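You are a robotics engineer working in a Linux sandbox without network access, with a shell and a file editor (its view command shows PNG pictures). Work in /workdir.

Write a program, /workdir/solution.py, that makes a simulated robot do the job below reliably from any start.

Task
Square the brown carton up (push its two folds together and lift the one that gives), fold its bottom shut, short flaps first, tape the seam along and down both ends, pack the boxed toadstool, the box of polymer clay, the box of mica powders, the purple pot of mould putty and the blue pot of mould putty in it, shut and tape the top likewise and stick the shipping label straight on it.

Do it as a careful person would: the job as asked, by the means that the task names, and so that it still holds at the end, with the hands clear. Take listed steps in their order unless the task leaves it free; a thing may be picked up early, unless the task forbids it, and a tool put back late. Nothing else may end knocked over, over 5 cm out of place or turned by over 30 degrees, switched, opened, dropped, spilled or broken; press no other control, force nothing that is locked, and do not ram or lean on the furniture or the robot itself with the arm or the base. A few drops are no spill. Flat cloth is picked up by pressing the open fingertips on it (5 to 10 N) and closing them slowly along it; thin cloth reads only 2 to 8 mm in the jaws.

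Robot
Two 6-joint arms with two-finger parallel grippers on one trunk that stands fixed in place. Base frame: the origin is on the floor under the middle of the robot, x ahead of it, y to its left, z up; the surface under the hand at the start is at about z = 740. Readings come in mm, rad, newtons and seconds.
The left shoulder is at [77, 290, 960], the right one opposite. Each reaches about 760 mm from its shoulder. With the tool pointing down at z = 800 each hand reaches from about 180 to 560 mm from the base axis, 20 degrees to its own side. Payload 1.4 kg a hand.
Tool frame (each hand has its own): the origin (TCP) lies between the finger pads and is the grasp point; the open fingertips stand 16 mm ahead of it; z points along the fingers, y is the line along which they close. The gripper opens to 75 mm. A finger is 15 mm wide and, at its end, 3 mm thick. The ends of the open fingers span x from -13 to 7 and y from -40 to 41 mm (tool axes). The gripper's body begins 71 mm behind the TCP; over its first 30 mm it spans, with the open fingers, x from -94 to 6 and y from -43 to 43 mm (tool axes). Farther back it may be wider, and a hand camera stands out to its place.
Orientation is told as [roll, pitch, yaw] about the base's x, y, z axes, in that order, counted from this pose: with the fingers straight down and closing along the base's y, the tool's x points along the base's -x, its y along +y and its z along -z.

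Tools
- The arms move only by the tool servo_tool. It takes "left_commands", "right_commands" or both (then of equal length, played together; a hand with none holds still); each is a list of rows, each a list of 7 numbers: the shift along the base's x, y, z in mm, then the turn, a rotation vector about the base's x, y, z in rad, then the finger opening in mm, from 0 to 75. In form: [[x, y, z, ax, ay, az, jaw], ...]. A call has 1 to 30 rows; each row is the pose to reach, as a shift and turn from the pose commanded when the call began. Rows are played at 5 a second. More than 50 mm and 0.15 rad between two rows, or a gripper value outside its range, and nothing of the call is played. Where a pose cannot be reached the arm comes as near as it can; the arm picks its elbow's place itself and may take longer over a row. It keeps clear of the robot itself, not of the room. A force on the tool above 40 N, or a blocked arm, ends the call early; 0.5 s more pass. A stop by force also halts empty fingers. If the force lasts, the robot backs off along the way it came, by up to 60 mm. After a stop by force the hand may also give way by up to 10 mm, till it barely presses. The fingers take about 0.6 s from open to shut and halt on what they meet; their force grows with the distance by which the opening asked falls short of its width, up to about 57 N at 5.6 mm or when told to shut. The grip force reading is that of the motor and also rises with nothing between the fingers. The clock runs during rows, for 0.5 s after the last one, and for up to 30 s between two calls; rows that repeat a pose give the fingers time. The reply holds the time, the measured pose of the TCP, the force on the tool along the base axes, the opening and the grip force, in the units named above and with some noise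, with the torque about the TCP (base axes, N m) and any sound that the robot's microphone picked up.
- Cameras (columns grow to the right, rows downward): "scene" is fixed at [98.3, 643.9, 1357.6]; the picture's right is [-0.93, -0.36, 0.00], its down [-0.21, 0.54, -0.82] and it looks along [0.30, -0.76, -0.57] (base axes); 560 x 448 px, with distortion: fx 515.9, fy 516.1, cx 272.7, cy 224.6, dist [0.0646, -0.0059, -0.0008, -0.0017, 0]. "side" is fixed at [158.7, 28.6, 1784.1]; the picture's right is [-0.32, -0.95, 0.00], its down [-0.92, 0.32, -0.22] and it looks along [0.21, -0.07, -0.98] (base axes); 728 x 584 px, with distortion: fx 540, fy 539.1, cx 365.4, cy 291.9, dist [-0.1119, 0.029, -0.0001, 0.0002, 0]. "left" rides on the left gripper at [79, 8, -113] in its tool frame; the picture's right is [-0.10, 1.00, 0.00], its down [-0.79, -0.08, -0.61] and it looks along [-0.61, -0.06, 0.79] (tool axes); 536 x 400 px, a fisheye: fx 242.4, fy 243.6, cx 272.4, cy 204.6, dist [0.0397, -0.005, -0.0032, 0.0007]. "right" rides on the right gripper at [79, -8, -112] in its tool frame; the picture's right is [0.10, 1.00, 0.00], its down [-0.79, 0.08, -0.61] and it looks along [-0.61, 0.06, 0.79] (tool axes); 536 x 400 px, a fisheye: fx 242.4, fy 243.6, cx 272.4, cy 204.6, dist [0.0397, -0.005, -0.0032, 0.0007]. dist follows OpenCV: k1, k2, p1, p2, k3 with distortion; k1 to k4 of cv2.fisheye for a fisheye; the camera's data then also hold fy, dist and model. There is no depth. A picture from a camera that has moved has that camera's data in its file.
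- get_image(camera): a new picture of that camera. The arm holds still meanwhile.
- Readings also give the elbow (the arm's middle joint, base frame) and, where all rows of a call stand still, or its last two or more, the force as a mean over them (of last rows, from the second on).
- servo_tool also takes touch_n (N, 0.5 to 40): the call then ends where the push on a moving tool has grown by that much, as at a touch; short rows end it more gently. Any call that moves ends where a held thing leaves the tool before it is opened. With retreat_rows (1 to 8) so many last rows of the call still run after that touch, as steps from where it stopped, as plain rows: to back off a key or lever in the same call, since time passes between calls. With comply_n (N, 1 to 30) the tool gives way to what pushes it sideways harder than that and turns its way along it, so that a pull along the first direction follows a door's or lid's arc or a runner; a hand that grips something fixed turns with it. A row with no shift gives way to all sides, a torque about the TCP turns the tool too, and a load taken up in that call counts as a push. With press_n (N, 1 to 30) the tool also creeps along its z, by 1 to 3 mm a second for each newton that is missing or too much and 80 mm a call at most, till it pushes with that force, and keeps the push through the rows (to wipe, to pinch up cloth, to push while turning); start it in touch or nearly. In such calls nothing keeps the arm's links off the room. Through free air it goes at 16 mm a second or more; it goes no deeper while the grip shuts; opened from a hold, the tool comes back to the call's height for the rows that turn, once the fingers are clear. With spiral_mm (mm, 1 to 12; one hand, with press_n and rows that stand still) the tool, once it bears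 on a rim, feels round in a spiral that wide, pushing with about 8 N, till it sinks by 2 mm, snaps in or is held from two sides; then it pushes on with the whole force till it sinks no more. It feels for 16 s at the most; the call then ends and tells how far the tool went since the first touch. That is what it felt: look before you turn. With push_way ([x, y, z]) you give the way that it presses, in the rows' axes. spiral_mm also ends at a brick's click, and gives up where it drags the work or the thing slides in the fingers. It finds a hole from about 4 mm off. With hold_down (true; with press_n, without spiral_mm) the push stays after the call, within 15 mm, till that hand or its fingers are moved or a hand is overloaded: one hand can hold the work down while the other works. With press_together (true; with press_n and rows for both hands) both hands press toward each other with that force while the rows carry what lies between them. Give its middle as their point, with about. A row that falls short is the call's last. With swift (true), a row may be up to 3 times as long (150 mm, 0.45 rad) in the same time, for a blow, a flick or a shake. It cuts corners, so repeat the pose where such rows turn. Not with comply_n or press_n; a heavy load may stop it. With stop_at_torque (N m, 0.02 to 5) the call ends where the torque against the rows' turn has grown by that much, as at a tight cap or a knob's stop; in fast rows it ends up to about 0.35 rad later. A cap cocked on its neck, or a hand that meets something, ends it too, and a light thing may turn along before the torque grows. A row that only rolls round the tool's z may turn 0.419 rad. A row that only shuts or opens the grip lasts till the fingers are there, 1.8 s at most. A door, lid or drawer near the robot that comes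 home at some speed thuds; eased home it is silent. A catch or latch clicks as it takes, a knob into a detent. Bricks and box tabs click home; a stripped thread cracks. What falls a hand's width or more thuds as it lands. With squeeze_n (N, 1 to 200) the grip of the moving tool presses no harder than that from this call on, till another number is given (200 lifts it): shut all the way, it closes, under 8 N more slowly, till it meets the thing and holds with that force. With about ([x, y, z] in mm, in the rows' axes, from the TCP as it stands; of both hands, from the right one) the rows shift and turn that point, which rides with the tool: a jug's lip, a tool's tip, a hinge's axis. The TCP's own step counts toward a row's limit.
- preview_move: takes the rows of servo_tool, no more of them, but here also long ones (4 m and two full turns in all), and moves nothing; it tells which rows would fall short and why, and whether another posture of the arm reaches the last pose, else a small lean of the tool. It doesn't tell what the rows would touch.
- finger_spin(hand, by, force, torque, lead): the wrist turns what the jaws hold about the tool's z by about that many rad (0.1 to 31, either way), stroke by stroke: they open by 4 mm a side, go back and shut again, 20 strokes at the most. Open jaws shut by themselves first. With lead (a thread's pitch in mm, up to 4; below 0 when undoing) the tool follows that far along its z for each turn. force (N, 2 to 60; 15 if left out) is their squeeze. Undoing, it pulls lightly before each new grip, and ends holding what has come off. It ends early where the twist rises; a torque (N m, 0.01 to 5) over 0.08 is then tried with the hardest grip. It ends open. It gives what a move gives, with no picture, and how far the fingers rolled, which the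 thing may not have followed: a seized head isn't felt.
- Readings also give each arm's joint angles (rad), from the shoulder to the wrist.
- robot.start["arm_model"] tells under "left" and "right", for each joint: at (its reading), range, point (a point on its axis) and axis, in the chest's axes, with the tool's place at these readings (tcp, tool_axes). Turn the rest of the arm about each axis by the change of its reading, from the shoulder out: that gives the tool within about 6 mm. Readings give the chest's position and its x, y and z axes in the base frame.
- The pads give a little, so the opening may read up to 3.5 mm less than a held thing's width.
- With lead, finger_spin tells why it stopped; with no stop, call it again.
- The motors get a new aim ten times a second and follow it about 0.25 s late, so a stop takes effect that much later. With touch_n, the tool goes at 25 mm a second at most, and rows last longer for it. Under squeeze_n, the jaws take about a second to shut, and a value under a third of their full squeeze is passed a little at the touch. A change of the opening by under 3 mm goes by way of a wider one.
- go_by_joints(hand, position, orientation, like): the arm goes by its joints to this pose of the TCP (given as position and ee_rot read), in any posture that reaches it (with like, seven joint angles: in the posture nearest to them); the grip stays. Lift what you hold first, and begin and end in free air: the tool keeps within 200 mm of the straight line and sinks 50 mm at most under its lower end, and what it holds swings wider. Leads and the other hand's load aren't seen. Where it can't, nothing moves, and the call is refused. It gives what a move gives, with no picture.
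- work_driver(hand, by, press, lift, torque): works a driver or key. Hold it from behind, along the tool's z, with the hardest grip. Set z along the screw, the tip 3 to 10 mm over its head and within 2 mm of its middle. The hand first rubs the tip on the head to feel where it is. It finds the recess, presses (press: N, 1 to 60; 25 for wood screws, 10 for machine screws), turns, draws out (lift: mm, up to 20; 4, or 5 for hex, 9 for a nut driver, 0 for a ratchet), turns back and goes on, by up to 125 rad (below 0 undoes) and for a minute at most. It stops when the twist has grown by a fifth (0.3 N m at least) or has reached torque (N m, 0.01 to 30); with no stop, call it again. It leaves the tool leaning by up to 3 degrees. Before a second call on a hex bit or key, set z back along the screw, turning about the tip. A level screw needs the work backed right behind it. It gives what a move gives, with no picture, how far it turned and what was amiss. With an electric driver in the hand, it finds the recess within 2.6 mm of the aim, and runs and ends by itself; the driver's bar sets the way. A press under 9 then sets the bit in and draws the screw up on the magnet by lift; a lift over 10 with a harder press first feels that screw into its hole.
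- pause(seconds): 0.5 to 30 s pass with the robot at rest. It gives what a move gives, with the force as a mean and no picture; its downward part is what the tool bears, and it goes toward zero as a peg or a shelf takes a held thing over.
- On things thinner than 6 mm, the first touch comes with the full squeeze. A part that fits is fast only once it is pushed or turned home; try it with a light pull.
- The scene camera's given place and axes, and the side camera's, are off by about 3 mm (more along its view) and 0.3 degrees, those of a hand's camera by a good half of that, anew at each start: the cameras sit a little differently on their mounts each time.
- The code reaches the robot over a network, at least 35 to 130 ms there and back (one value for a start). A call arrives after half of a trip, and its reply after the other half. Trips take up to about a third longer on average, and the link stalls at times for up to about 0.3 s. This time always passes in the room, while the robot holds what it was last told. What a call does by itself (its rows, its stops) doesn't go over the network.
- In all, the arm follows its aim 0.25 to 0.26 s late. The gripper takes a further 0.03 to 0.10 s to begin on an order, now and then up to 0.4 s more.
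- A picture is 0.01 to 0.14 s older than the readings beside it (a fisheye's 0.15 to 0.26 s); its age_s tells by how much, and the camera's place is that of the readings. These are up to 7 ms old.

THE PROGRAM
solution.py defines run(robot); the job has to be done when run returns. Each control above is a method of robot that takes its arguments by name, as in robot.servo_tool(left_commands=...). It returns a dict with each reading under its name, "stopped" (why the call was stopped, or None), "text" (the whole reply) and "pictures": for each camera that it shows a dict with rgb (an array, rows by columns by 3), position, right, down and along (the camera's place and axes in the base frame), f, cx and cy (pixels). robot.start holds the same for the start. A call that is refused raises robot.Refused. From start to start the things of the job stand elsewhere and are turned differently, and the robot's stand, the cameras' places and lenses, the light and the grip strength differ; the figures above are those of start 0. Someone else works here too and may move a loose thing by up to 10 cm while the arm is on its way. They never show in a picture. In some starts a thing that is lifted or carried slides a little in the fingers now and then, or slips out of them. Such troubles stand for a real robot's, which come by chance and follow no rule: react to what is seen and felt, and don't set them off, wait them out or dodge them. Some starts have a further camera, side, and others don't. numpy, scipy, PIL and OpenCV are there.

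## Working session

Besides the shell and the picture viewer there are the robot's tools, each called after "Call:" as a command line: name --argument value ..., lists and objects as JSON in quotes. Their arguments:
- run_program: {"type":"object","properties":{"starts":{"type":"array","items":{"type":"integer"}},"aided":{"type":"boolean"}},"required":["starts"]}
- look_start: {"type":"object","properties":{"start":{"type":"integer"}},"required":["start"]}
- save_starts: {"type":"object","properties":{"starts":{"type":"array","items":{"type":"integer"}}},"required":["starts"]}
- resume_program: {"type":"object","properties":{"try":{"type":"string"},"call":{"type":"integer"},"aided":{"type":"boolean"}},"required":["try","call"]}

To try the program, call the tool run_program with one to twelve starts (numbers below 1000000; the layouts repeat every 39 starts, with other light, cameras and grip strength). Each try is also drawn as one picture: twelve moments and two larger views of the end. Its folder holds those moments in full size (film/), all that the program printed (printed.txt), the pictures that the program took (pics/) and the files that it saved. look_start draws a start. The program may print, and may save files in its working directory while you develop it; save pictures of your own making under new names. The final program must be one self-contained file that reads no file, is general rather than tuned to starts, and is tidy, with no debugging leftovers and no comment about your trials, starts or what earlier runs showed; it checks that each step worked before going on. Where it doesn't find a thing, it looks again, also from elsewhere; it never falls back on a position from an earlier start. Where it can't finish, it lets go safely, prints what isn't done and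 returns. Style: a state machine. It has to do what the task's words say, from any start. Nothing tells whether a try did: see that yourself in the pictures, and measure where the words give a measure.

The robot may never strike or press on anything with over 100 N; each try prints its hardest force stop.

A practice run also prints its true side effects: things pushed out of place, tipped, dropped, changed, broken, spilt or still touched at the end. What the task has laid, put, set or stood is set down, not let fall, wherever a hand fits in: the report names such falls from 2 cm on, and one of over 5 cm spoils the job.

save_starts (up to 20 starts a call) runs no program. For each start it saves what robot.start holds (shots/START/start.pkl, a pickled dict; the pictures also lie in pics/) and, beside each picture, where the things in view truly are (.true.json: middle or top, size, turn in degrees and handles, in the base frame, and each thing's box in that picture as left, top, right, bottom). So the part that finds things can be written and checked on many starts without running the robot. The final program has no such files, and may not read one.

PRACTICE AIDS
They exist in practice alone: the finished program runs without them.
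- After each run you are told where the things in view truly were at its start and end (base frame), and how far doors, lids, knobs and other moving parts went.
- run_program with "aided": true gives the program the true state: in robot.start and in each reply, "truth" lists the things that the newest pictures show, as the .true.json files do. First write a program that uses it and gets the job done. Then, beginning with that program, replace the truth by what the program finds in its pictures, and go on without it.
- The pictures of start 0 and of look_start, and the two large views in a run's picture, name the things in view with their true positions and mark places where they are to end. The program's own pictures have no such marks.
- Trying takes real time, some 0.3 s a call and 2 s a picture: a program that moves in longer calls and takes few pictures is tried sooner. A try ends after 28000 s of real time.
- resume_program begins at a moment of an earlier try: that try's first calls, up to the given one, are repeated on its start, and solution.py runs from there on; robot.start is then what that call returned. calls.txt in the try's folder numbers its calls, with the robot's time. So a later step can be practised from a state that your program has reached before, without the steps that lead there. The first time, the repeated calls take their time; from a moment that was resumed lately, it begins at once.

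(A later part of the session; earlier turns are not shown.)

View /tmp/e3.png

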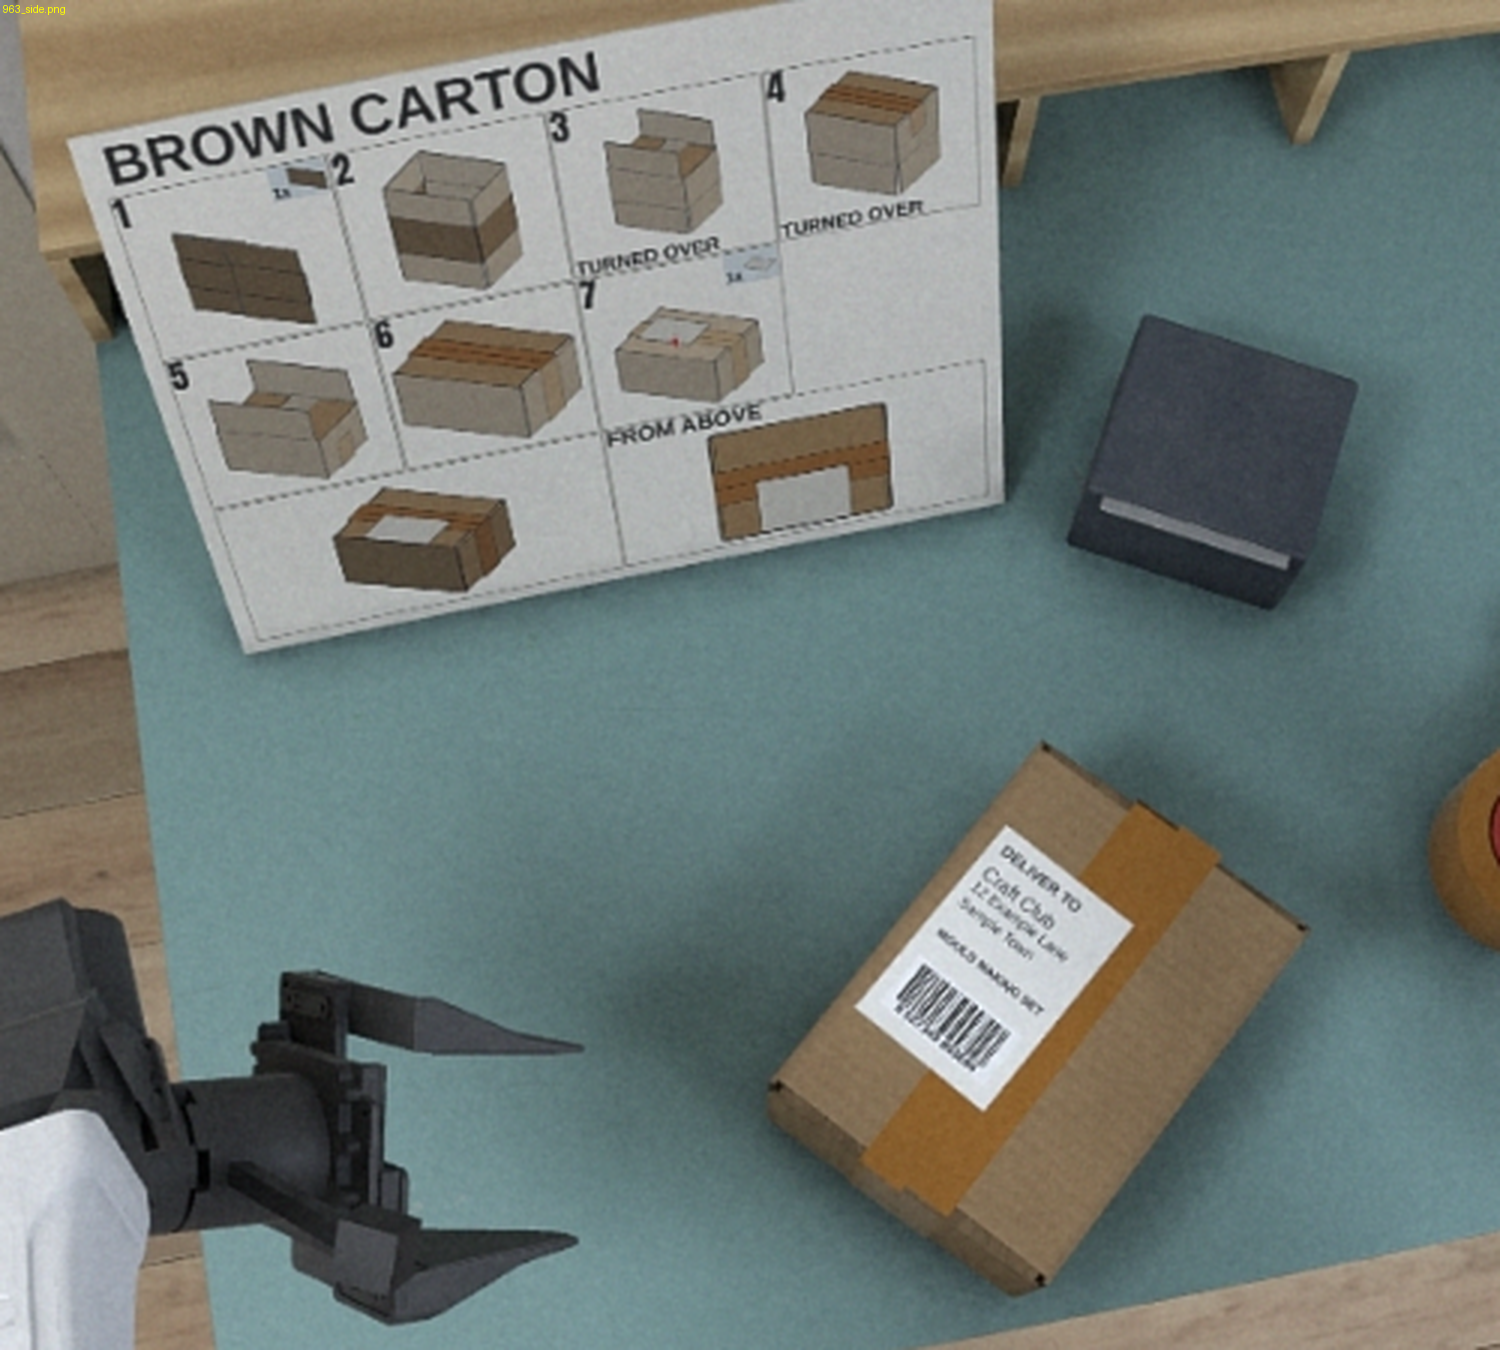

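Call:
save_starts --starts '[1001,2503,7777,10007,23456,50021,99991,123457,250003,333331,500009,654321,777781,888887,999983]'

```text
shots/1001: start.pkl, pics/000_scene.true.json, pics/000_right.true.json, pics/000_left.true.json, pics/000_side.true.json
shots/2503: start.pkl, pics/000_scene.true.json, pics/000_right.true.json, pics/000_left.true.json, pics/000_side.true.json
shots/7777: start.pkl, pics/000_scene.true.json, pics/000_right.true.json, pics/000_left.true.json, pics/000_side.true.json
shots/10007: start.pkl, pics/000_scene.true.json, pics/000_right.true.json, pics/000_left.true.json, pics/000_side.true.json
shots/23456: start.pkl, pics/000_scene.true.json, pics/000_right.true.json, pics/000_left.true.json, pics/000_side.true.json
shots/50021: start.pkl, pics/000_scene.true.json, pics/000_right.true.json, pics/000_left.true.json, pics/000_side.true.json
shots/99991: start.pkl, pics/000_scene.true.json, pics/000_right.true.json, pics/000_left.true.json, pics/000_side.true.json
shots/123457: start.pkl, pics/000_scene.true.json, pics/000_right.true.json, pics/000_left.true.json, pics/000_side.true.json
shots/250003: start.pkl, pics/000_scene.true.json, pics/000_right.true.json, pics/000_left.true.json, pics/000_side.true.json
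shots/333331: start.pkl, pics/000_scene.true.json, pics/000_right.true.json, pics/000_left.true.json, pics/000_side.true.json
shots/500009: start.pkl, pics/000_scene.true.json, pics/000_right.true.json, pics/000_left.true.json, pics/000_side.true.json
shots/654321: start.pkl, pics/000_scene.true.json, pics/000_right.true.json, pics/000_left.true.json, pics/000_side.true.json
shots/777781: start.pkl, pics/000_scene.true.json, pics/000_right.true.json, pics/000_left.true.json, pics/000_side.true.json
shots/888887: start.pkl, pics/000_scene.true.json, pics/000_right.true.json, pics/000_left.true.json, pics/000_side.true.json
shots/999983: start.pkl, pics/000_scene.true.json, pics/000_right.true.json, pics/000_left.true.json, pics/000_side.true.json
```

Call:
run_program --starts '[390024,390025,390026,390027,390028,390030,390031,390029,390032,390033,390037,390038]'

```text
start 390024: the program ran to its end; ended at 1417 s after 836 calls; force stops 0; side effects: none; picture: runs/095_start390024/film.png
truly, at the start (base frame, mm): brown carton middle [433.0, -85.0, 742.0], turned -94.0 degrees; boxed toadstool middle [407.0, 109.0, 761.0], turned 115.0 degrees; brown carton inside top [389.0, -82.0, 818.0], turned -94.0 degrees; box of polymer clay middle [267.0, 111.0, 757.0], turned -53.0 degrees; box of mica powders middle [528.0, 75.0, 756.0], turned 31.0 degrees; pot of mould putty middle [431.0, 239.0, 761.0], turned -49.0 degrees; pot of mould putty middle [303.0, 225.0, 761.0], turned 139.0 degrees; shipping label middle [604.0, -411.0, 815.0], turned -102.0 degrees; brown carton back bottom flap middle [334.0, -228.0, 751.0], turned to 0.0 degrees (shut 90.0, open 0.0); brown carton front bottom flap middle [344.0, -79.0, 742.0], turned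 to 0.0 degrees (shut 90.0, open 0.0); brown carton left bottom flap middle [350.0, -49.0, 748.0], turned to 0.0 degrees (shut 90.0, open 0.0); brown carton back wall middle [423.0, -234.0, 751.0], turned to 178.0 degrees (shut 90.0, open 0.0); brown carton left wall middle [435.0, -54.0, 748.0], turned to 2.0 degrees (shut 90.0, open 0.0); brown carton back top flap middle [512.0, -240.0, 751.0], turned to 0.0 degrees (shut 90.0, open 0.0); brown carton front top flap middle [522.0, -90.0, 742.0], turned to 0.0 degrees (shut 90.0, open 0.0); brown carton left top flap middle [520.0, -60.0, 748.0], turned to 0.0 degrees (shut 90.0, open 0.0)
truly, at the end (base frame, mm): brown carton middle [496.0, -46.0, 792.0], turned -46.0 degrees; shipping label middle [495.0, -73.0, 845.0], turned 43.0 degrees; brown carton right top flap middle [488.0, -151.0, 839.0], turned to 89.9 degrees (shut 90.0, open 0.0); brown carton back top flap middle [415.0, -128.0, 843.0], turned to 89.7 degrees (shut 90.0, open 0.0); brown carton left top flap middle [395.0, -50.0, 839.0], turned to 89.9 degrees (shut 90.0, open 0.0); brown carton front top flap middle [468.0, -72.0, 843.0], turned to 90.2 degrees (shut 90.0, open 0.0); brown carton right wall middle [515.0, -178.0, 792.0], turned to 88.2 degrees (shut 90.0, open 0.0); brown carton back wall middle [387.0, -155.0, 792.0], turned to 91.8 degrees (shut 90.0, open 0.0); brown carton left wall middle [368.0, -23.0, 792.0], turned to 88.2 degrees (shut 90.0, open 0.0); red tape gun middle [379.0, -469.0, 769.0], turned 9.0 degrees; label feeder middle [630.0, -416.0, 777.0], turned -102.0 degrees; leaflet middle [724.0, -31.0, 873.0], turned -94.0 degrees
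truly, parts that move: brown carton back bottom flap turns from 90 (shut) to 0 (open) degrees: 0 at the start, -18.4 to 90.3 on the way, 90 at the end; brown carton front bottom flap turns from 90 (shut) to 0 (open) degrees: 0 at the start, -2.3 to 90.3 on the way, 90 at the end; brown carton left bottom flap turns from 90 (shut) to 0 (open) degrees: 0 at the start, 0 to 153.4 on the way, 89.7 at the end; brown carton back wall turns from 90 (shut) to 0 (open) degrees: 178 at the start, 45 to 178 on the way, 91.8 at the end; brown carton left wall turns from 90 (shut) to 0 (open) degrees: 2 at the start, 2 to 135 on the way, 88.2 at the end; brown carton back top flap turns from 90 (shut) to 0 (open) degrees: 0 at the start, -4.7 to 90.3 on the way, 89.7 at the end; brown carton front top flap turns from 90 (shut) to 0 (open) degrees: 0 at the start, -8.2 to 90.3 on the way, 90.2 at the end; brown carton left top flap turns from 90 (shut) to 0 (open) degrees: 0 at the start, -11.2 to 130 on the way, 89.9 at the end
The job is done.

start 390025: the program ran to its end; ended at 1569 s after 849 calls; force stops 0; side effects: none; picture: runs/095_start390025/film.png
truly, at the start (base frame, mm): brown carton middle [368.0, -195.0, 742.0], turned -87.0 degrees; boxed toadstool middle [608.0, -139.0, 761.0], turned -127.0 degrees; brown carton inside top [323.0, -197.0, 818.0], turned -87.0 degrees; box of polymer clay middle [600.0, -3.0, 757.0], turned 58.0 degrees; box of mica powders middle [500.0, 105.0, 756.0], turned -123.0 degrees; pot of mould putty middle [502.0, -11.0, 761.0], turned 87.0 degrees; pot of mould putty middle [409.0, 6.0, 761.0], turned -21.0 degrees; shipping label middle [692.0, -447.0, 815.0], turned -60.0 degrees; brown carton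 back bottom flap middle [288.0, -350.0, 751.0], turned to 0.0 degrees (shut 90.0, open 0.0); brown carton back wall middle [377.0, -344.0, 751.0], turned to 178.0 degrees (shut 90.0, open 0.0); brown carton front bottom flap middle [279.0, -200.0, 742.0], turned to 0.0 degrees (shut 90.0, open 0.0); brown carton back top flap middle [465.0, -339.0, 751.0], turned to 0.0 degrees (shut 90.0, open 0.0); brown carton left bottom flap middle [281.0, -170.0, 748.0], turned to 0.0 degrees (shut 90.0, open 0.0); brown carton left wall middle [366.0, -165.0, 748.0], turned to 2.0 degrees (shut 90.0, open 0.0); brown carton front top flap middle [456.0, -189.0, 742.0], turned to 0.0 degrees (shut 90.0, open 0.0); brown carton left top flap middle [451.0, -159.0, 748.0], turned to 0.0 degrees (shut 90.0, open 0.0)
truly, at the end (base frame, mm): brown carton middle [471.0, -143.0, 792.0], turned -51.0 degrees; shipping label middle [440.0, -175.0, 845.0], turned 39.0 degrees; brown carton right top flap middle [455.0, -247.0, 839.0], turned to 89.9 degrees (shut 90.0, open 0.0); red tape gun middle [430.0, -531.0, 769.0], turned 18.0 degrees; brown carton back top flap middle [384.0, -219.0, 843.0], turned to 89.9 degrees (shut 90.0, open 0.0); brown carton right wall middle [479.0, -277.0, 792.0], turned to 88.1 degrees (shut 90.0, open 0.0); brown carton back wall middle [354.0, -243.0, 792.0], turned to 91.9 degrees (shut 90.0, open 0.0); brown carton left top flap middle [370.0, -139.0, 839.0], turned to 89.9 degrees (shut 90.0, open 0.0); brown carton front top flap middle [441.0, -167.0, 843.0], turned to 90.2 degrees (shut 90.0, open 0.0); brown carton left wall middle [345.0, -110.0, 792.0], turned to 88.1 degrees (shut 90.0, open 0.0); label feeder middle [715.0, -434.0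, 777.0], turned -60.0 degrees; leaflet middle [793.0, -41.0, 873.0], turned -90.0 degrees
truly, parts that move: brown carton back bottom flap turns from 90 (shut) to 0 (open) degrees: 0 at the start, -21.5 to 90.3 on the way, 90 at the end; brown carton back wall turns from 90 (shut) to 0 (open) degrees: 178 at the start, 45 to 178 on the way, 91.9 at the end; brown carton front bottom flap turns from 90 (shut) to 0 (open) degrees: 0 at the start, -4.3 to 90.3 on the way, 90 at the end; brown carton back top flap turns from 90 (shut) to 0 (open) degrees: 0 at the start, -6.8 to 90.3 on the way, 89.9 at the end; brown carton left bottom flap turns from 90 (shut) to 0 (open) degrees: 0 at the start, 0 to 153.6 on the way, 89.7 at the end; brown carton left wall turns from 90 (shut) to 0 (open) degrees: 2 at the start, 2 to 135 on the way, 88.1 at the end; brown carton front top flap turns from 90 (shut) to 0 (open) degrees: 0 at the start, -1.5 to 90.3 on the way, 90.2 at the end; brown carton left top flap turns from 90 (shut) to 0 (open) degrees: 0 at the start, -10.2 to 130.9 on the way, 89.9 at the end
The job is done.

start 390026: the program ran to its end; ended at 1913 s after 1117 calls; force stops 0; side effects: none; picture: runs/095_start390026/film.png
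truly, at the start (base frame, mm): brown carton middle [505.0, -115.0, 742.0], turned -90.0 degrees; boxed toadstool middle [543.0, 32.0, 761.0], turned 176.0 degrees; brown carton inside top [460.0, -115.0, 818.0], turned -90.0 degrees; box of polymer clay middle [473.0, 188.0, 757.0], turned 48.0 degrees; box of mica powders middle [613.0, 130.0, 756.0], turned -18.0 degrees; pot of mould putty middle [369.0, 52.0, 761.0], turned -94.0 degrees; pot of mould putty middle [372.0, 168.0, 761.0], turned 102.0 degrees; shipping label middle [675.0, -435.0, 815.0], turned -90.0 degrees; brown carton back bottom flap middle [416.0, -265.0, 751.0], turned to 0.0 degrees (shut 90.0, open 0.0); brown carton front bottom flap middle [416.0, -115.0, 742.0], turned to 0.0 degrees (shut 90.0, open 0.0); brown carton left bottom flap middle [420.0, -85.0, 748.0], turned to 0.0 degrees (shut 90.0, open 0.0); brown carton right bottom flap middle [420.0, -295.0, 744.0], turned to -0.0 degrees (shut 90.0, open 0.0); brown carton back wall middle [505.0, -265.0, 751.0], turned to 178.0 degrees (shut 90.0, open 0.0); brown carton left wall middle [505.0, -85.0, 748.0], turned to 2.0 degrees (shut 90.0, open 0.0); brown carton right wall middle [505.0, -295.0, 744.0], turned to 2.0 degrees (shut 90.0, open 0.0); brown carton back top flap middle [594.0, -265.0, 751.0], turned to 0.0 degrees (shut 90.0, open 0.0)
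truly, at the end (base frame, mm): brown carton middle [520.0, -85.0, 792.0], turned -47.0 degrees; shipping label middle [488.0, -116.0, 845.0], turned 43.0 degrees; brown carton left top flap middle [418.0, -88.0, 839.0], turned to 89.8 degrees (shut 90.0, open 0.0); brown carton left wall middle [391.0, -60.0, 792.0], turned to 89.4 degrees (shut 90.0, open 0.0); brown carton front top flap middle [492.0, -111.0, 843.0], turned to 90.1 degrees (shut 90.0, open 0.0); brown carton right top flap middle [511.0, -189.0, 839.0], turned to 89.8 degrees (shut 90.0, open 0.0); red tape gun middle [470.0, -530.0, 769.0], turned 6.0 degrees; brown carton right wall middle [537.0, -216.0, 792.0], turned to 89.4 degrees (shut 90.0, open 0.0); brown carton back top flap middle [437.0, -165.0, 843.0], turned to 89.9 degrees (shut 90.0, open 0.0); brown carton back wall middle [409.0, -191.0, 792.0], turned to 90.6 degrees (shut 90.0, open 0.0); label feeder middle [701.0, -435.0, 777.0], turned -90.0 degrees
truly, parts that move: brown carton back bottom flap turns from 90 (shut) to 0 (open) degrees: 0 at the start, -19 to 90.3 on the way, 90 at the end; brown carton front bottom flap turns from 90 (shut) to 0 (open) degrees: 0 at the start, -5.3 to 90.3 on the way, 90 at the end; brown carton left bottom flap turns from 90 (shut) to 0 (open) degrees: 0 at the start, 0 to 153.2 on the way, 89.7 at the end; brown carton right bottom flap turns from 90 (shut) to 0 (open) degrees: -0 at the start, -1.5 to 140 on the way, 89.7 at the end; brown carton back wall turns from 90 (shut) to 0 (open) degrees: 178 at the start, 45 to 178 on the way, 90.6 at the end; brown carton left wall turns from 90 (shut) to 0 (open) degrees: 2 at the start, 2 to 135 on the way, 89.4 at the end; brown carton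 right wall turns from 90 (shut) to 0 (open) degrees: 2 at the start, 2 to 135 on the way, 89.4 at the end; brown carton back top flap turns from 90 (shut) to 0 (open) degrees: 0 at the start, -8.3 to 90.3 on the way, 89.9 at the end
fold_long_flaps: stopped in row 9 (left hand): the arm was blocked; the commanded pose is now the measured one
fold_long_flaps: stopped in row 9 (left hand): the arm was blocked; the commanded pose is now the measured one
fold_long_flaps: stopped in row 12 (left hand): the arm was blocked; the commanded pose is now the measured one
press_long_flaps: stopped in row 14 (left hand): the held thing left the tool; the commanded pose is now the measured one
tape: the tape gun has moved
The job is done.

start 390027: the program ran to its end; ended at 1501 s after 825 calls; force stops 0; side effects: none; picture: runs/095_start390027/film.png
truly, at the start (base frame, mm): brown carton middle [449.0, -164.0, 742.0], turned -95.0 degrees; boxed toadstool middle [463.0, 16.0, 761.0], turned -62.0 degrees; brown carton inside top [405.0, -160.0, 818.0], turned -95.0 degrees; box of polymer clay middle [467.0, 123.0, 757.0], turned -98.0 degrees; box of mica powders middle [567.0, 25.0, 756.0], turned -9.0 degrees; pot of mould putty middle [582.0, 136.0, 761.0], turned -73.0 degrees; pot of mould putty middle [270.0, 35.0, 761.0], turned -114.0 degrees; shipping label middle [686.0, -394.0, 815.0], turned -72.0 degrees; brown carton front bottom flap middle [361.0, -156.0, 742.0], turned to 0.0 degrees (shut 90.0, open 0.0); brown carton left bottom flap middle [367.0, -126.0, 748.0], turned to 0.0 degrees (shut 90.0, open 0.0); brown carton back bottom flap middle [347.0, -305.0, 751.0], turned to 0.0 degrees (shut 90.0, open 0.0); brown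 carton left wall middle [452.0, -134.0, 748.0], turned to 2.0 degrees (shut 90.0, open 0.0); brown carton back wall middle [435.0, -313.0, 751.0], turned to 178.0 degrees (shut 90.0, open 0.0); brown carton right bottom flap middle [348.0, -335.0, 744.0], turned to -0.0 degrees (shut 90.0, open 0.0); brown carton right wall middle [432.0, -343.0, 744.0], turned to 2.0 degrees (shut 90.0, open 0.0); brown carton left top flap middle [536.0, -142.0, 748.0], turned to 0.0 degrees (shut 90.0, open 0.0)
truly, at the end (base frame, mm): brown carton middle [470.0, -159.0, 792.0], turned -57.0 degrees; shipping label middle [437.0, -188.0, 845.0], turned 33.0 degrees; brown carton right top flap middle [444.0, -261.0, 839.0], turned to 89.9 degrees (shut 90.0, open 0.0); brown carton right wall middle [466.0, -292.0, 792.0], turned to 88.3 degrees (shut 90.0, open 0.0); brown carton left top flap middle [370.0, -145.0, 839.0], turned to 89.9 degrees (shut 90.0, open 0.0); brown carton back top flap middle [376.0, -226.0, 843.0], turned to 89.8 degrees (shut 90.0, open 0.0); brown carton left wall middle [349.0, -114.0, 792.0], turned to 88.3 degrees (shut 90.0, open 0.0); brown carton front top flap middle [438.0, -180.0, 843.0], turned to 90.2 degrees (shut 90.0, open 0.0); brown carton back wall middle [344.0, -247.0, 792.0], turned to 91.7 degrees (shut 90.0, open 0.0); red tape gun middle [389.0, -551.0, 769.0], turned 9.0 degrees; label feeder middle [711.0, -386.0, 777.0], turned -72.0 degrees
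truly, parts that move: brown carton front bottom flap turns from 90 (shut) to 0 (open) degrees: 0 at the start, -4.2 to 90.3 on the way, 90 at the end; brown carton left bottom flap turns from 90 (shut) to 0 (open) degrees: 0 at the start, 0 to 153.6 on the way, 89.7 at the end; brown carton back bottom flap turns from 90 (shut) to 0 (open) degrees: 0 at the start, -19.3 to 90.3 on the way, 90 at the end; brown carton left wall turns from 90 (shut) to 0 (open) degrees: 2 at the start, 2 to 135 on the way, 88.3 at the end; brown carton back wall turns from 90 (shut) to 0 (open) degrees: 178 at the start, 45 to 178 on the way, 91.7 at the end; brown carton right bottom flap turns from 90 (shut) to 0 (open) degrees: -0 at the start, -2.2 to 133.5 on the way, 89.7 at the end; brown carton right wall turns from 90 (shut) to 0 (open) degrees: 2 at the start, 2 to 135 on the way, 88.3 at the end; brown carton left top flap turns from 90 (shut) to 0 (open) degrees: 0 at the start, -7.9 to 130 on the way, 89.9 at the end
The job is done.

start 390028: the program ran to its end; ended at 1531 s after 857 calls; force stops 0; side effects: none; picture: runs/095_start390028/film.png
truly, at the start (base frame, mm): brown carton middle [405.0, -15.0, 742.0], turned -90.0 degrees; boxed toadstool middle [584.0, 251.0, 761.0], turned -96.0 degrees; brown carton inside top [360.0, -15.0, 818.0], turned -90.0 degrees; box of polymer clay middle [500.0, 251.0, 757.0], turned -13.0 degrees; box of mica powders middle [410.0, 179.0, 756.0], turned 46.0 degrees; pot of mould putty middle [575.0, 142.0, 761.0], turned -144.0 degrees; pot of mould putty middle [282.0, 227.0, 761.0], turned -163.0 degrees; shipping label middle [575.0, -335.0, 815.0], turned -90.0 degrees; brown carton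 back bottom flap middle [316.0, -165.0, 751.0], turned to 0.0 degrees (shut 90.0, open 0.0); brown carton front bottom flap middle [316.0, -15.0, 742.0], turned to 0.0 degrees (shut 90.0, open 0.0); brown carton back wall middle [405.0, -165.0, 751.0], turned to 178.0 degrees (shut 90.0, open 0.0); brown carton left bottom flap middle [320.0, 15.0, 748.0], turned to 0.0 degrees (shut 90.0, open 0.0); brown carton left wall middle [405.0, 15.0, 748.0], turned to 2.0 degrees (shut 90.0, open 0.0); brown carton back top flap middle [494.0, -165.0, 751.0], turned to 0.0 degrees (shut 90.0, open 0.0); brown carton front top flap middle [494.0, -15.0, 742.0], turned to 0.0 degrees (shut 90.0, open 0.0); brown carton left top flap middle [490.0, 15.0, 748.0], turned to 0.0 degrees (shut 90.0, open 0.0)
truly, at the end (base frame, mm): brown carton middle [477.0, -55.0, 792.0], turned -47.0 degrees; shipping label middle [450.0, -88.0, 845.0], turned 43.0 degrees; brown carton left top flap middle [376.0, -58.0, 839.0], turned to 89.8 degrees (shut 90.0, open 0.0); brown carton right top flap middle [468.0, -160.0, 839.0], turned to 89.8 degrees (shut 90.0, open 0.0); brown carton front top flap middle [449.0, -81.0, 843.0], turned to 90.2 degrees (shut 90.0, open 0.0); brown carton back top flap middle [396.0, -137.0, 843.0], turned to 89.8 degrees (shut 90.0, open 0.0); brown carton right wall middle [495.0, -187.0, 792.0], turned to 88.2 degrees (shut 90.0, open 0.0); brown carton left wall middle [350.0, -31.0, 792.0], turned to 88.2 degrees (shut 90.0, open 0.0); brown carton back wall middle [367.0, -163.0, 792.0], turned to 91.8 degrees (shut 90.0, open 0.0); label feeder middle [601.0, -335.0, 777.0], turned -90.0 degrees; red tape gun middle [370.0, -431.0, 769.0],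 turned 5.0 degrees; leaflet middle [724.0, 70.0, 873.0], turned -90.0 degrees
truly, parts that move: brown carton back bottom flap turns from 90 (shut) to 0 (open) degrees: 0 at the start, -20.5 to 90.3 on the way, 90 at the end; brown carton front bottom flap turns from 90 (shut) to 0 (open) degrees: 0 at the start, -2 to 90.3 on the way, 90 at the end; brown carton back wall turns from 90 (shut) to 0 (open) degrees: 178 at the start, 45 to 178 on the way, 91.8 at the end; brown carton left bottom flap turns from 90 (shut) to 0 (open) degrees: 0 at the start, 0 to 151.4 on the way, 89.7 at the end; brown carton left wall turns from 90 (shut) to 0 (open) degrees: 2 at the start, 2 to 135 on the way, 88.2 at the end; brown carton back top flap turns from 90 (shut) to 0 (open) degrees: 0 at the start, -6.4 to 90.3 on the way, 89.8 at the end; brown carton front top flap turns from 90 (shut) to 0 (open) degrees: 0 at the start, -20.8 to 90.3 on the way, 90.2 at the end; brown carton left top flap turns from 90 (shut) to 0 (open) degrees: 0 at the start, -8.9 to 130 on the way, 89.8 at the end
The job is done.

start 390030: the program ran to its end; ended at 1432 s after 944 calls; force stops 0; side effects: none; picture: runs/095_start390030/film.png
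truly, at the start (base frame, mm): brown carton middle [497.0, -77.0, 742.0], turned -94.0 degrees; boxed toadstool middle [435.0, 94.0, 761.0], turned -176.0 degrees; brown carton inside top [453.0, -74.0, 818.0], turned -94.0 degrees; box of polymer clay middle [443.0, 186.0, 757.0], turned 115.0 degrees; box of mica powders middle [562.0, 236.0, 756.0], turned 164.0 degrees; pot of mould putty middle [299.0, 103.0, 761.0], turned -135.0 degrees; pot of mould putty middle [531.0, 105.0, 761.0], turned 89.0 degrees; shipping label middle [648.0, -348.0, 815.0], turned -103.0 degrees; brown carton back bottom flap middle [398.0, -221.0, 751.0], turned to 0.0 degrees (shut 90.0, open 0.0); brown carton front bottom flap middle [409.0, -71.0, 742.0], turned to 0.0 degrees (shut 90.0, open 0.0); brown carton left bottom flap middle [415.0, -41.0, 748.0], turned to 0.0 degrees (shut 90.0, open 0.0); brown carton right bottom flap middle [400.0, -251.0, 744.0], turned to -0.0 degrees (shut 90.0, open 0.0); brown carton back wall middle [487.0, -227.0, 751.0], turned to 178.0 degrees (shut 90.0, open 0.0); brown carton left wall middle [499.0, -47.0, 748.0], turned to 2.0 degrees (shut 90.0, open 0.0); brown carton right wall middle [484.0, -257.0, 744.0], turned to 2.0 degrees (shut 90.0, open 0.0); brown carton back top flap middle [575.0, -233.0, 751.0], turned to 0.0 degrees (shut 90.0, open 0.0)
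truly, at the end (base frame, mm): brown carton middle [471.0, -67.0, 792.0], turned -51.0 degrees; boxed toadstool middle [424.0, -185.0, 768.0], turned 132.0 degrees; box of mica powders middle [367.0, -109.0, 763.0], turned -52.0 degrees; shipping label middle [648.0, -348.0, 815.0], turned -103.0 degrees; brown carton right top flap middle [454.0, -170.0, 841.0], turned to 87.8 degrees (shut 90.0, open 0.0); brown carton back top flap middle [376.0, -146.0, 866.0], turned to 52.8 degrees (shut 90.0, open 0.0); brown carton right wall middle [478.0, -200.0, 792.0], turned to 89.0 degrees (shut 90.0, open 0.0); brown carton front top flap middle [447.0, -86.0, 866.0], turned to 52.8 degrees (shut 90.0, open 0.0); brown carton left top flap middle [369.0, -62.0, 841.0], turned to 87.8 degrees (shut 90.0, open 0.0); brown carton back wall middle [353.0, -165.0, 792.0], turned to 91.0 degrees (shut 90.0, open 0.0); brown carton left wall middle [345.0, -33.0, 792.0], turned to 89.0 degrees (shut 90.0, open 0.0); brown carton back bottom flap middle [382.0, -141.0, 742.0], turned to 90.0 degrees (shut 90.0, open 0.0); label feeder middle [674.0, -354.0, 777.0], turned -103.0 degrees; red tape gun middle [597.0, -538.0, 769.0], turned 109.0 degrees; leaflet middle [734.0, 63.0, 873.0], turned -90.0 degrees
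truly, parts that move: brown carton back bottom flap turns from 90 (shut) to 0 (open) degrees: 0 at the start, -17.5 to 90.3 on the way, 90 at the end; brown carton front bottom flap turns from 90 (shut) to 0 (open) degrees: 0 at the start, -4.5 to 90.3 on the way, 90 at the end; brown carton left bottom flap turns from 90 (shut) to 0 (open) degrees: 0 at the start, 0 to 149.6 on the way, 89.7 at the end; brown carton right bottom flap turns from 90 (shut) to 0 (open) degrees: -0 at the start, -1.9 to 131.7 on the way, 89.7 at the end; brown carton back wall turns from 90 (shut) to 0 (open) degrees: 178 at the start, 45 to 178 on the way, 91 at the end; brown carton left wall turns from 90 (shut) to 0 (open) degrees: 2 at the start, 2 to 135 on the way, 89 at the end; brown carton right wall turns from 90 (shut) to 0 (open) degrees: 2 at the start, 2 to 135 on the way, 89 at the end; brown carton back top flap turns from 90 (shut) to 0 (open) degrees: 0 at the start, -7.8 to 90.3 on the way, 52.8 at the end
pack: the boxed toadstool has moved
tape: stopped in row 8 (right hand): the held thing left the tool; the commanded pose is now the measured one
park_gun: the right hand cannot reach [ 631. -582.  822.]
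park_gun: the right hand cannot reach [ 631. -582.  822.]
park_gun: the right hand cannot reach [ 631. -582.  822.]
park_gun: the right hand cannot reach [ 631. -582.  822.]
park_gun: the right hand cannot reach [ 631. -582.  822.]
park_gun: the right hand cannot reach [ 631. -582.  822.]
park_gun: the right hand cannot reach [ 631. -582.  822.]
park_gun: the right hand cannot reach [ 631. -582.  822.]
Not done: shutting and taping the top, sticking the label on, putting the tape gun back

start 390031: the program ran to its end; ended at 1469 s after 881 calls; force stops 0; side effects: none; picture: runs/095_start390031/film.png
truly, at the start (base frame, mm): brown carton middle [405.0, -115.0, 742.0], turned -90.0 degrees; boxed toadstool middle [436.0, 38.0, 761.0], turned 92.0 degrees; brown carton inside top [360.0, -115.0, 818.0], turned -90.0 degrees; box of polymer clay middle [448.0, 154.0, 757.0], turned 28.0 degrees; box of mica powders middle [566.0, 56.0, 756.0], turned -118.0 degrees; pot of mould putty middle [345.0, 72.0, 761.0], turned 33.0 degrees; pot of mould putty middle [251.0, 128.0, 761.0], turned -91.0 degrees; shipping label middle [575.0, -435.0, 815.0], turned -90.0 degrees; brown carton back bottom flap middle [316.0, -265.0, 751.0], turned to 0.0 degrees (shut 90.0, open 0.0); brown carton back wall middle [405.0, -265.0, 751.0], turned to 178.0 degrees (shut 90.0, open 0.0); brown carton front bottom flap middle [316.0, -115.0, 742.0], turned to 0.0 degrees (shut 90.0, open 0.0); brown carton left bottom flap middle [320.0, -85.0, 748.0], turned to 0.0 degrees (shut 90.0, open 0.0); brown carton left wall middle [405.0, -85.0, 748.0], turned to 2.0 degrees (shut 90.0, open 0.0); brown carton back top flap middle [494.0, -265.0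, 751.0], turned to 0.0 degrees (shut 90.0, open 0.0); brown carton front top flap middle [494.0, -115.0, 742.0], turned to 0.0 degrees (shut 90.0, open 0.0); brown carton left top flap middle [490.0, -85.0, 748.0], turned to 0.0 degrees (shut 90.0, open 0.0)
truly, at the end (base frame, mm): brown carton middle [432.0, -121.0, 792.0], turned -55.0 degrees; shipping label middle [400.0, -149.0, 845.0], turned 35.0 degrees; brown carton right top flap middle [408.0, -224.0, 839.0], turned to 89.9 degrees (shut 90.0, open 0.0); brown carton back top flap middle [340.0, -191.0, 843.0], turned to 89.9 degrees (shut 90.0, open 0.0); brown carton left top flap middle [332.0, -110.0, 839.0], turned to 89.9 degrees (shut 90.0, open 0.0); brown carton right wall middle [431.0, -255.0, 792.0], turned to 88.1 degrees (shut 90.0, open 0.0); brown carton front top flap middle [401.0, -143.0, 843.0], turned to 90.2 degrees (shut 90.0, open 0.0); brown carton back wall middle [308.0, -212.0, 792.0], turned to 91.9 degrees (shut 90.0, open 0.0); brown carton left wall middle [309.0, -79.0, 792.0], turned to 88.1 degrees (shut 90.0, open 0.0); red tape gun middle [369.0, -528.0, 769.0], turned 6.0 degrees; label feeder middle [601.0, -435.0, 777.0], turned -90.0 degrees; leaflet middle [724.0, -30.0, 873.0], turned -90.0 degrees
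truly, parts that move: brown carton back bottom flap turns from 90 (shut) to 0 (open) degrees: 0 at the start, -20.3 to 90.3 on the way, 90 at the end; brown carton back wall turns from 90 (shut) to 0 (open) degrees: 178 at the start, 45 to 178 on the way, 91.9 at the end; brown carton front bottom flap turns from 90 (shut) to 0 (open) degrees: 0 at the start, -2.8 to 90.3 on the way, 90 at the end; brown carton left bottom flap turns from 90 (shut) to 0 (open) degrees: 0 at the start, 0 to 152.2 on the way, 89.7 at the end; brown carton left wall turns from 90 (shut) to 0 (open) degrees: 2 at the start, 2 to 135 on the way, 88.1 at the end; brown carton back top flap turns from 90 (shut) to 0 (open) degrees: 0 at the start, -2.2 to 90.3 on the way, 89.9 at the end; brown carton front top flap turns from 90 (shut) to 0 (open) degrees: 0 at the start, -12.5 to 90.3 on the way, 90.2 at the end; brown carton left top flap turns from 90 (shut) to 0 (open) degrees: 0 at the start, -16.2 to 130 on the way, 89.9 at the end
pack: the blue pot of mould putty has slid in the fingers
The job is done.

start 390029: the program ran to its end; ended at 1710 s after 1014 calls; force stops 0; side effects: none; picture: runs/095_start390029/film.png
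truly, at the start (base frame, mm): brown carton middle [505.0, -165.0, 742.0], turned -90.0 degrees; boxed toadstool middle [475.0, 139.0, 761.0], turned -97.0 degrees; brown carton inside top [460.0, -165.0, 818.0], turned -90.0 degrees; box of polymer clay middle [381.0, 106.0, 757.0], turned -102.0 degrees; box of mica powders middle [529.0, 40.0, 756.0], turned -66.0 degrees; pot of mould putty middle [432.0, -3.0, 761.0], turned -177.0 degrees; pot of mould putty middle [597.0, 129.0, 761.0], turned -74.0 degrees; shipping label middle [675.0, -485.0, 815.0], turned -90.0 degrees; brown carton back bottom flap middle [416.0, -315.0, 751.0], turned to 0.0 degrees (shut 90.0, open 0.0); brown carton front bottom flap middle [416.0, -165.0, 742.0], turned to 0.0 degrees (shut 90.0, open 0.0); brown carton left bottom flap middle [420.0, -135.0, 748.0], turned to 0.0 degrees (shut 90.0, open 0.0); brown carton back wall middle [505.0, -315.0, 751.0], turned to 178.0 degrees (shut 90.0, open 0.0); brown carton left wall middle [505.0, -135.0, 748.0], turned to 2.0 degrees (shut 90.0, open 0.0); brown carton back top flap middle [594.0, -315.0, 751.0], turned to 0.0 degrees (shut 90.0, open 0.0); brown carton front top flap middle [594.0, -165.0, 742.0], turned to 0.0 degrees (shut 90.0, open 0.0); brown carton left top flap middle [590.0, -135.0, 748.0], turned to 0.0 degrees (shut 90.0, open 0.0)
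truly, at the end (base frame, mm): brown carton middle [526.0, -147.0, 792.0], turned -51.0 degrees; shipping label middle [493.0, -178.0, 845.0], turned 40.0 degrees; brown carton left top flap middle [425.0, -144.0, 839.0], turned to 89.8 degrees (shut 90.0, open 0.0); brown carton right top flap middle [510.0, -251.0, 839.0], turned to 89.8 degrees (shut 90.0, open 0.0); brown carton front top flap middle [496.0, -171.0, 843.0], turned to 90.1 degrees (shut 90.0, open 0.0); brown carton back top flap middle [439.0, -224.0, 843.0], turned to 90.0 degrees (shut 90.0, open 0.0); brown carton left wall middle [400.0, -115.0, 792.0], turned to 88.3 degrees (shut 90.0, open 0.0); brown carton right wall middle [535.0, -280.0, 792.0], turned to 88.3 degrees (shut 90.0, open 0.0); brown carton back wall middle [409.0, -248.0, 792.0], turned to 91.7 degrees (shut 90.0, open 0.0); red tape gun middle [470.0, -580.0, 769.0], turned 6.0 degrees; label feeder middle [701.0, -485.0, 777.0], turned -90.0 degrees
truly, parts that move: brown carton back bottom flap turns from 90 (shut) to 0 (open) degrees: 0 at the start, -19.3 to 90.3 on the way, 90 at the end; brown carton front bottom flap turns from 90 (shut) to 0 (open) degrees: 0 at the start, -5.8 to 90.3 on the way, 90 at the end; brown carton left bottom flap turns from 90 (shut) to 0 (open) degrees: 0 at the start, 0 to 150.7 on the way, 89.7 at the end; brown carton back wall turns from 90 (shut) to 0 (open) degrees: 178 at the start, 45 to 178 on the way, 91.7 at the end; brown carton left wall turns from 90 (shut) to 0 (open) degrees: 2 at the start, 2 to 135 on the way, 88.3 at the end; brown carton back top flap turns from 90 (shut) to 0 (open) degrees: 0 at the start, -8.1 to 90.3 on the way, 90 at the end; brown carton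 front top flap turns from 90 (shut) to 0 (open) degrees: 0 at the start, -20.8 to 90.3 on the way, 90.1 at the end; brown carton left top flap turns from 90 (shut) to 0 (open) degrees: 0 at the start, -14.1 to 130.1 on the way, 89.8 at the end
pack: the purple pot of mould putty has moved
pack: stopped in row 9 (right hand): the held thing left the tool; the commanded pose is now the measured one
pack: the blue pot of mould putty has slid in the fingers
The job is done.

start 390032: the program ran to its end; ended at 1629 s after 938 calls; force stops 0; side effects: none; picture: runs/095_start390032/film.png
truly, at the start (base frame, mm): brown carton middle [460.0, -44.0, 742.0], turned -62.0 degrees; boxed toadstool middle [444.0, 135.0, 761.0], turned -10.0 degrees; brown carton inside top [421.0, -65.0, 818.0], turned -62.0 degrees; box of polymer clay middle [330.0, 246.0, 757.0], turned -143.0 degrees; box of mica powders middle [634.0, 107.0, 756.0], turned 92.0 degrees; pot of mould putty middle [542.0, 268.0, 761.0], turned 67.0 degrees; pot of mould putty middle [319.0, 143.0, 761.0], turned 94.0 degrees; shipping label middle [688.0, -298.0, 815.0], turned -51.0 degrees; brown carton left bottom flap middle [371.0, -57.0, 748.0], turned to 0.0 degrees (shut 90.0, open 0.0); brown carton front bottom flap middle [382.0, -85.0, 742.0], turned to 0.0 degrees (shut 90.0, open 0.0); brown carton left wall middle [446.0, -17.0, 748.0], turned to 2.0 degrees (shut 90.0, open 0.0); brown carton back bottom flap middle [452.0, -218.0, 751.0], turned to 0.0 degrees (shut 90.0, open 0.0); brown carton right bottom flap middle [469.0, -243.0, 744.0], turned to -0.0 degrees (shut 90.0, open 0.0); brown carton back wall middle [530.0, -177.0, 751.0], turned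 to 178.0 degrees (shut 90.0, open 0.0); brown carton left top flap middle [521.0, 22.0, 748.0], turned to 0.0 degrees (shut 90.0, open 0.0); brown carton right wall middle [544.0, -203.0, 744.0], turned to 2.0 degrees (shut 90.0, open 0.0)
truly, at the end (base frame, mm): brown carton middle [483.0, -56.0, 792.0], turned -44.0 degrees; shipping label middle [455.0, -90.0, 845.0], turned 46.0 degrees; brown carton front top flap middle [456.0, -83.0, 843.0], turned to 90.2 degrees (shut 90.0, open 0.0); brown carton left top flap middle [382.0, -64.0, 839.0], turned to 89.8 degrees (shut 90.0, open 0.0); red tape gun middle [424.0, -400.0, 769.0], turned 10.0 degrees; brown carton back top flap middle [405.0, -142.0, 843.0], turned to 89.9 degrees (shut 90.0, open 0.0); brown carton left wall middle [354.0, -38.0, 792.0], turned to 88.1 degrees (shut 90.0, open 0.0); brown carton right top flap middle [479.0, -161.0, 839.0], turned to 89.8 degrees (shut 90.0, open 0.0); brown carton right wall middle [507.0, -188.0, 792.0], turned to 88.2 degrees (shut 90.0, open 0.0); brown carton back wall middle [378.0, -169.0, 792.0], turned to 91.8 degrees (shut 90.0, open 0.0); label feeder middle [708.0, -282.0, 777.0], turned -51.0 degrees; leaflet middle [779.0, 88.0, 873.0], turned -88.0 degrees; short wall middle [545.0, -725.0, 785.0], turned -90.0 degrees; short wall middle [587.0, -725.0, 785.0], turned -90.0 degrees; long wall middle [629.0, -725.0, 785.0], turned -90.0 degrees; wall rack middle [608.0, -725.0, 750.0], turned -90.0 degrees
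truly, parts that move: brown carton left bottom flap turns from 90 (shut) to 0 (open) degrees: 0 at the start, 0 to 155.5 on the way, 89.7 at the end; brown carton front bottom flap turns from 90 (shut) to 0 (open) degrees: 0 at the start, -4.1 to 90.3 on the way, 90 at the end; brown carton left wall turns from 90 (shut) to 0 (open) degrees: 2 at the start, 2 to 135 on the way, 88.1 at the end; brown carton back bottom flap turns from 90 (shut) to 0 (open) degrees: 0 at the start, -22.4 to 90.3 on the way, 90 at the end; brown carton right bottom flap turns from 90 (shut) to 0 (open) degrees: -0 at the start, -2 to 131.8 on the way, 89.7 at the end; brown carton back wall turns from 90 (shut) to 0 (open) degrees: 178 at the start, 45 to 178 on the way, 91.8 at the end; brown carton left top flap turns from 90 (shut) to 0 (open) degrees: 0 at the start, -13.5 to 130 on the way, 89.8 at the end; brown carton right wall turns from 90 (shut) to 0 (open) degrees: 2 at the start, 2 to 135 on the way, 88.2 at the end
The job is done.

start 390033: the program ran to its end; ended at 1493 s after 871 calls; force stops 0; side effects: none; picture: runs/095_start390033/film.png
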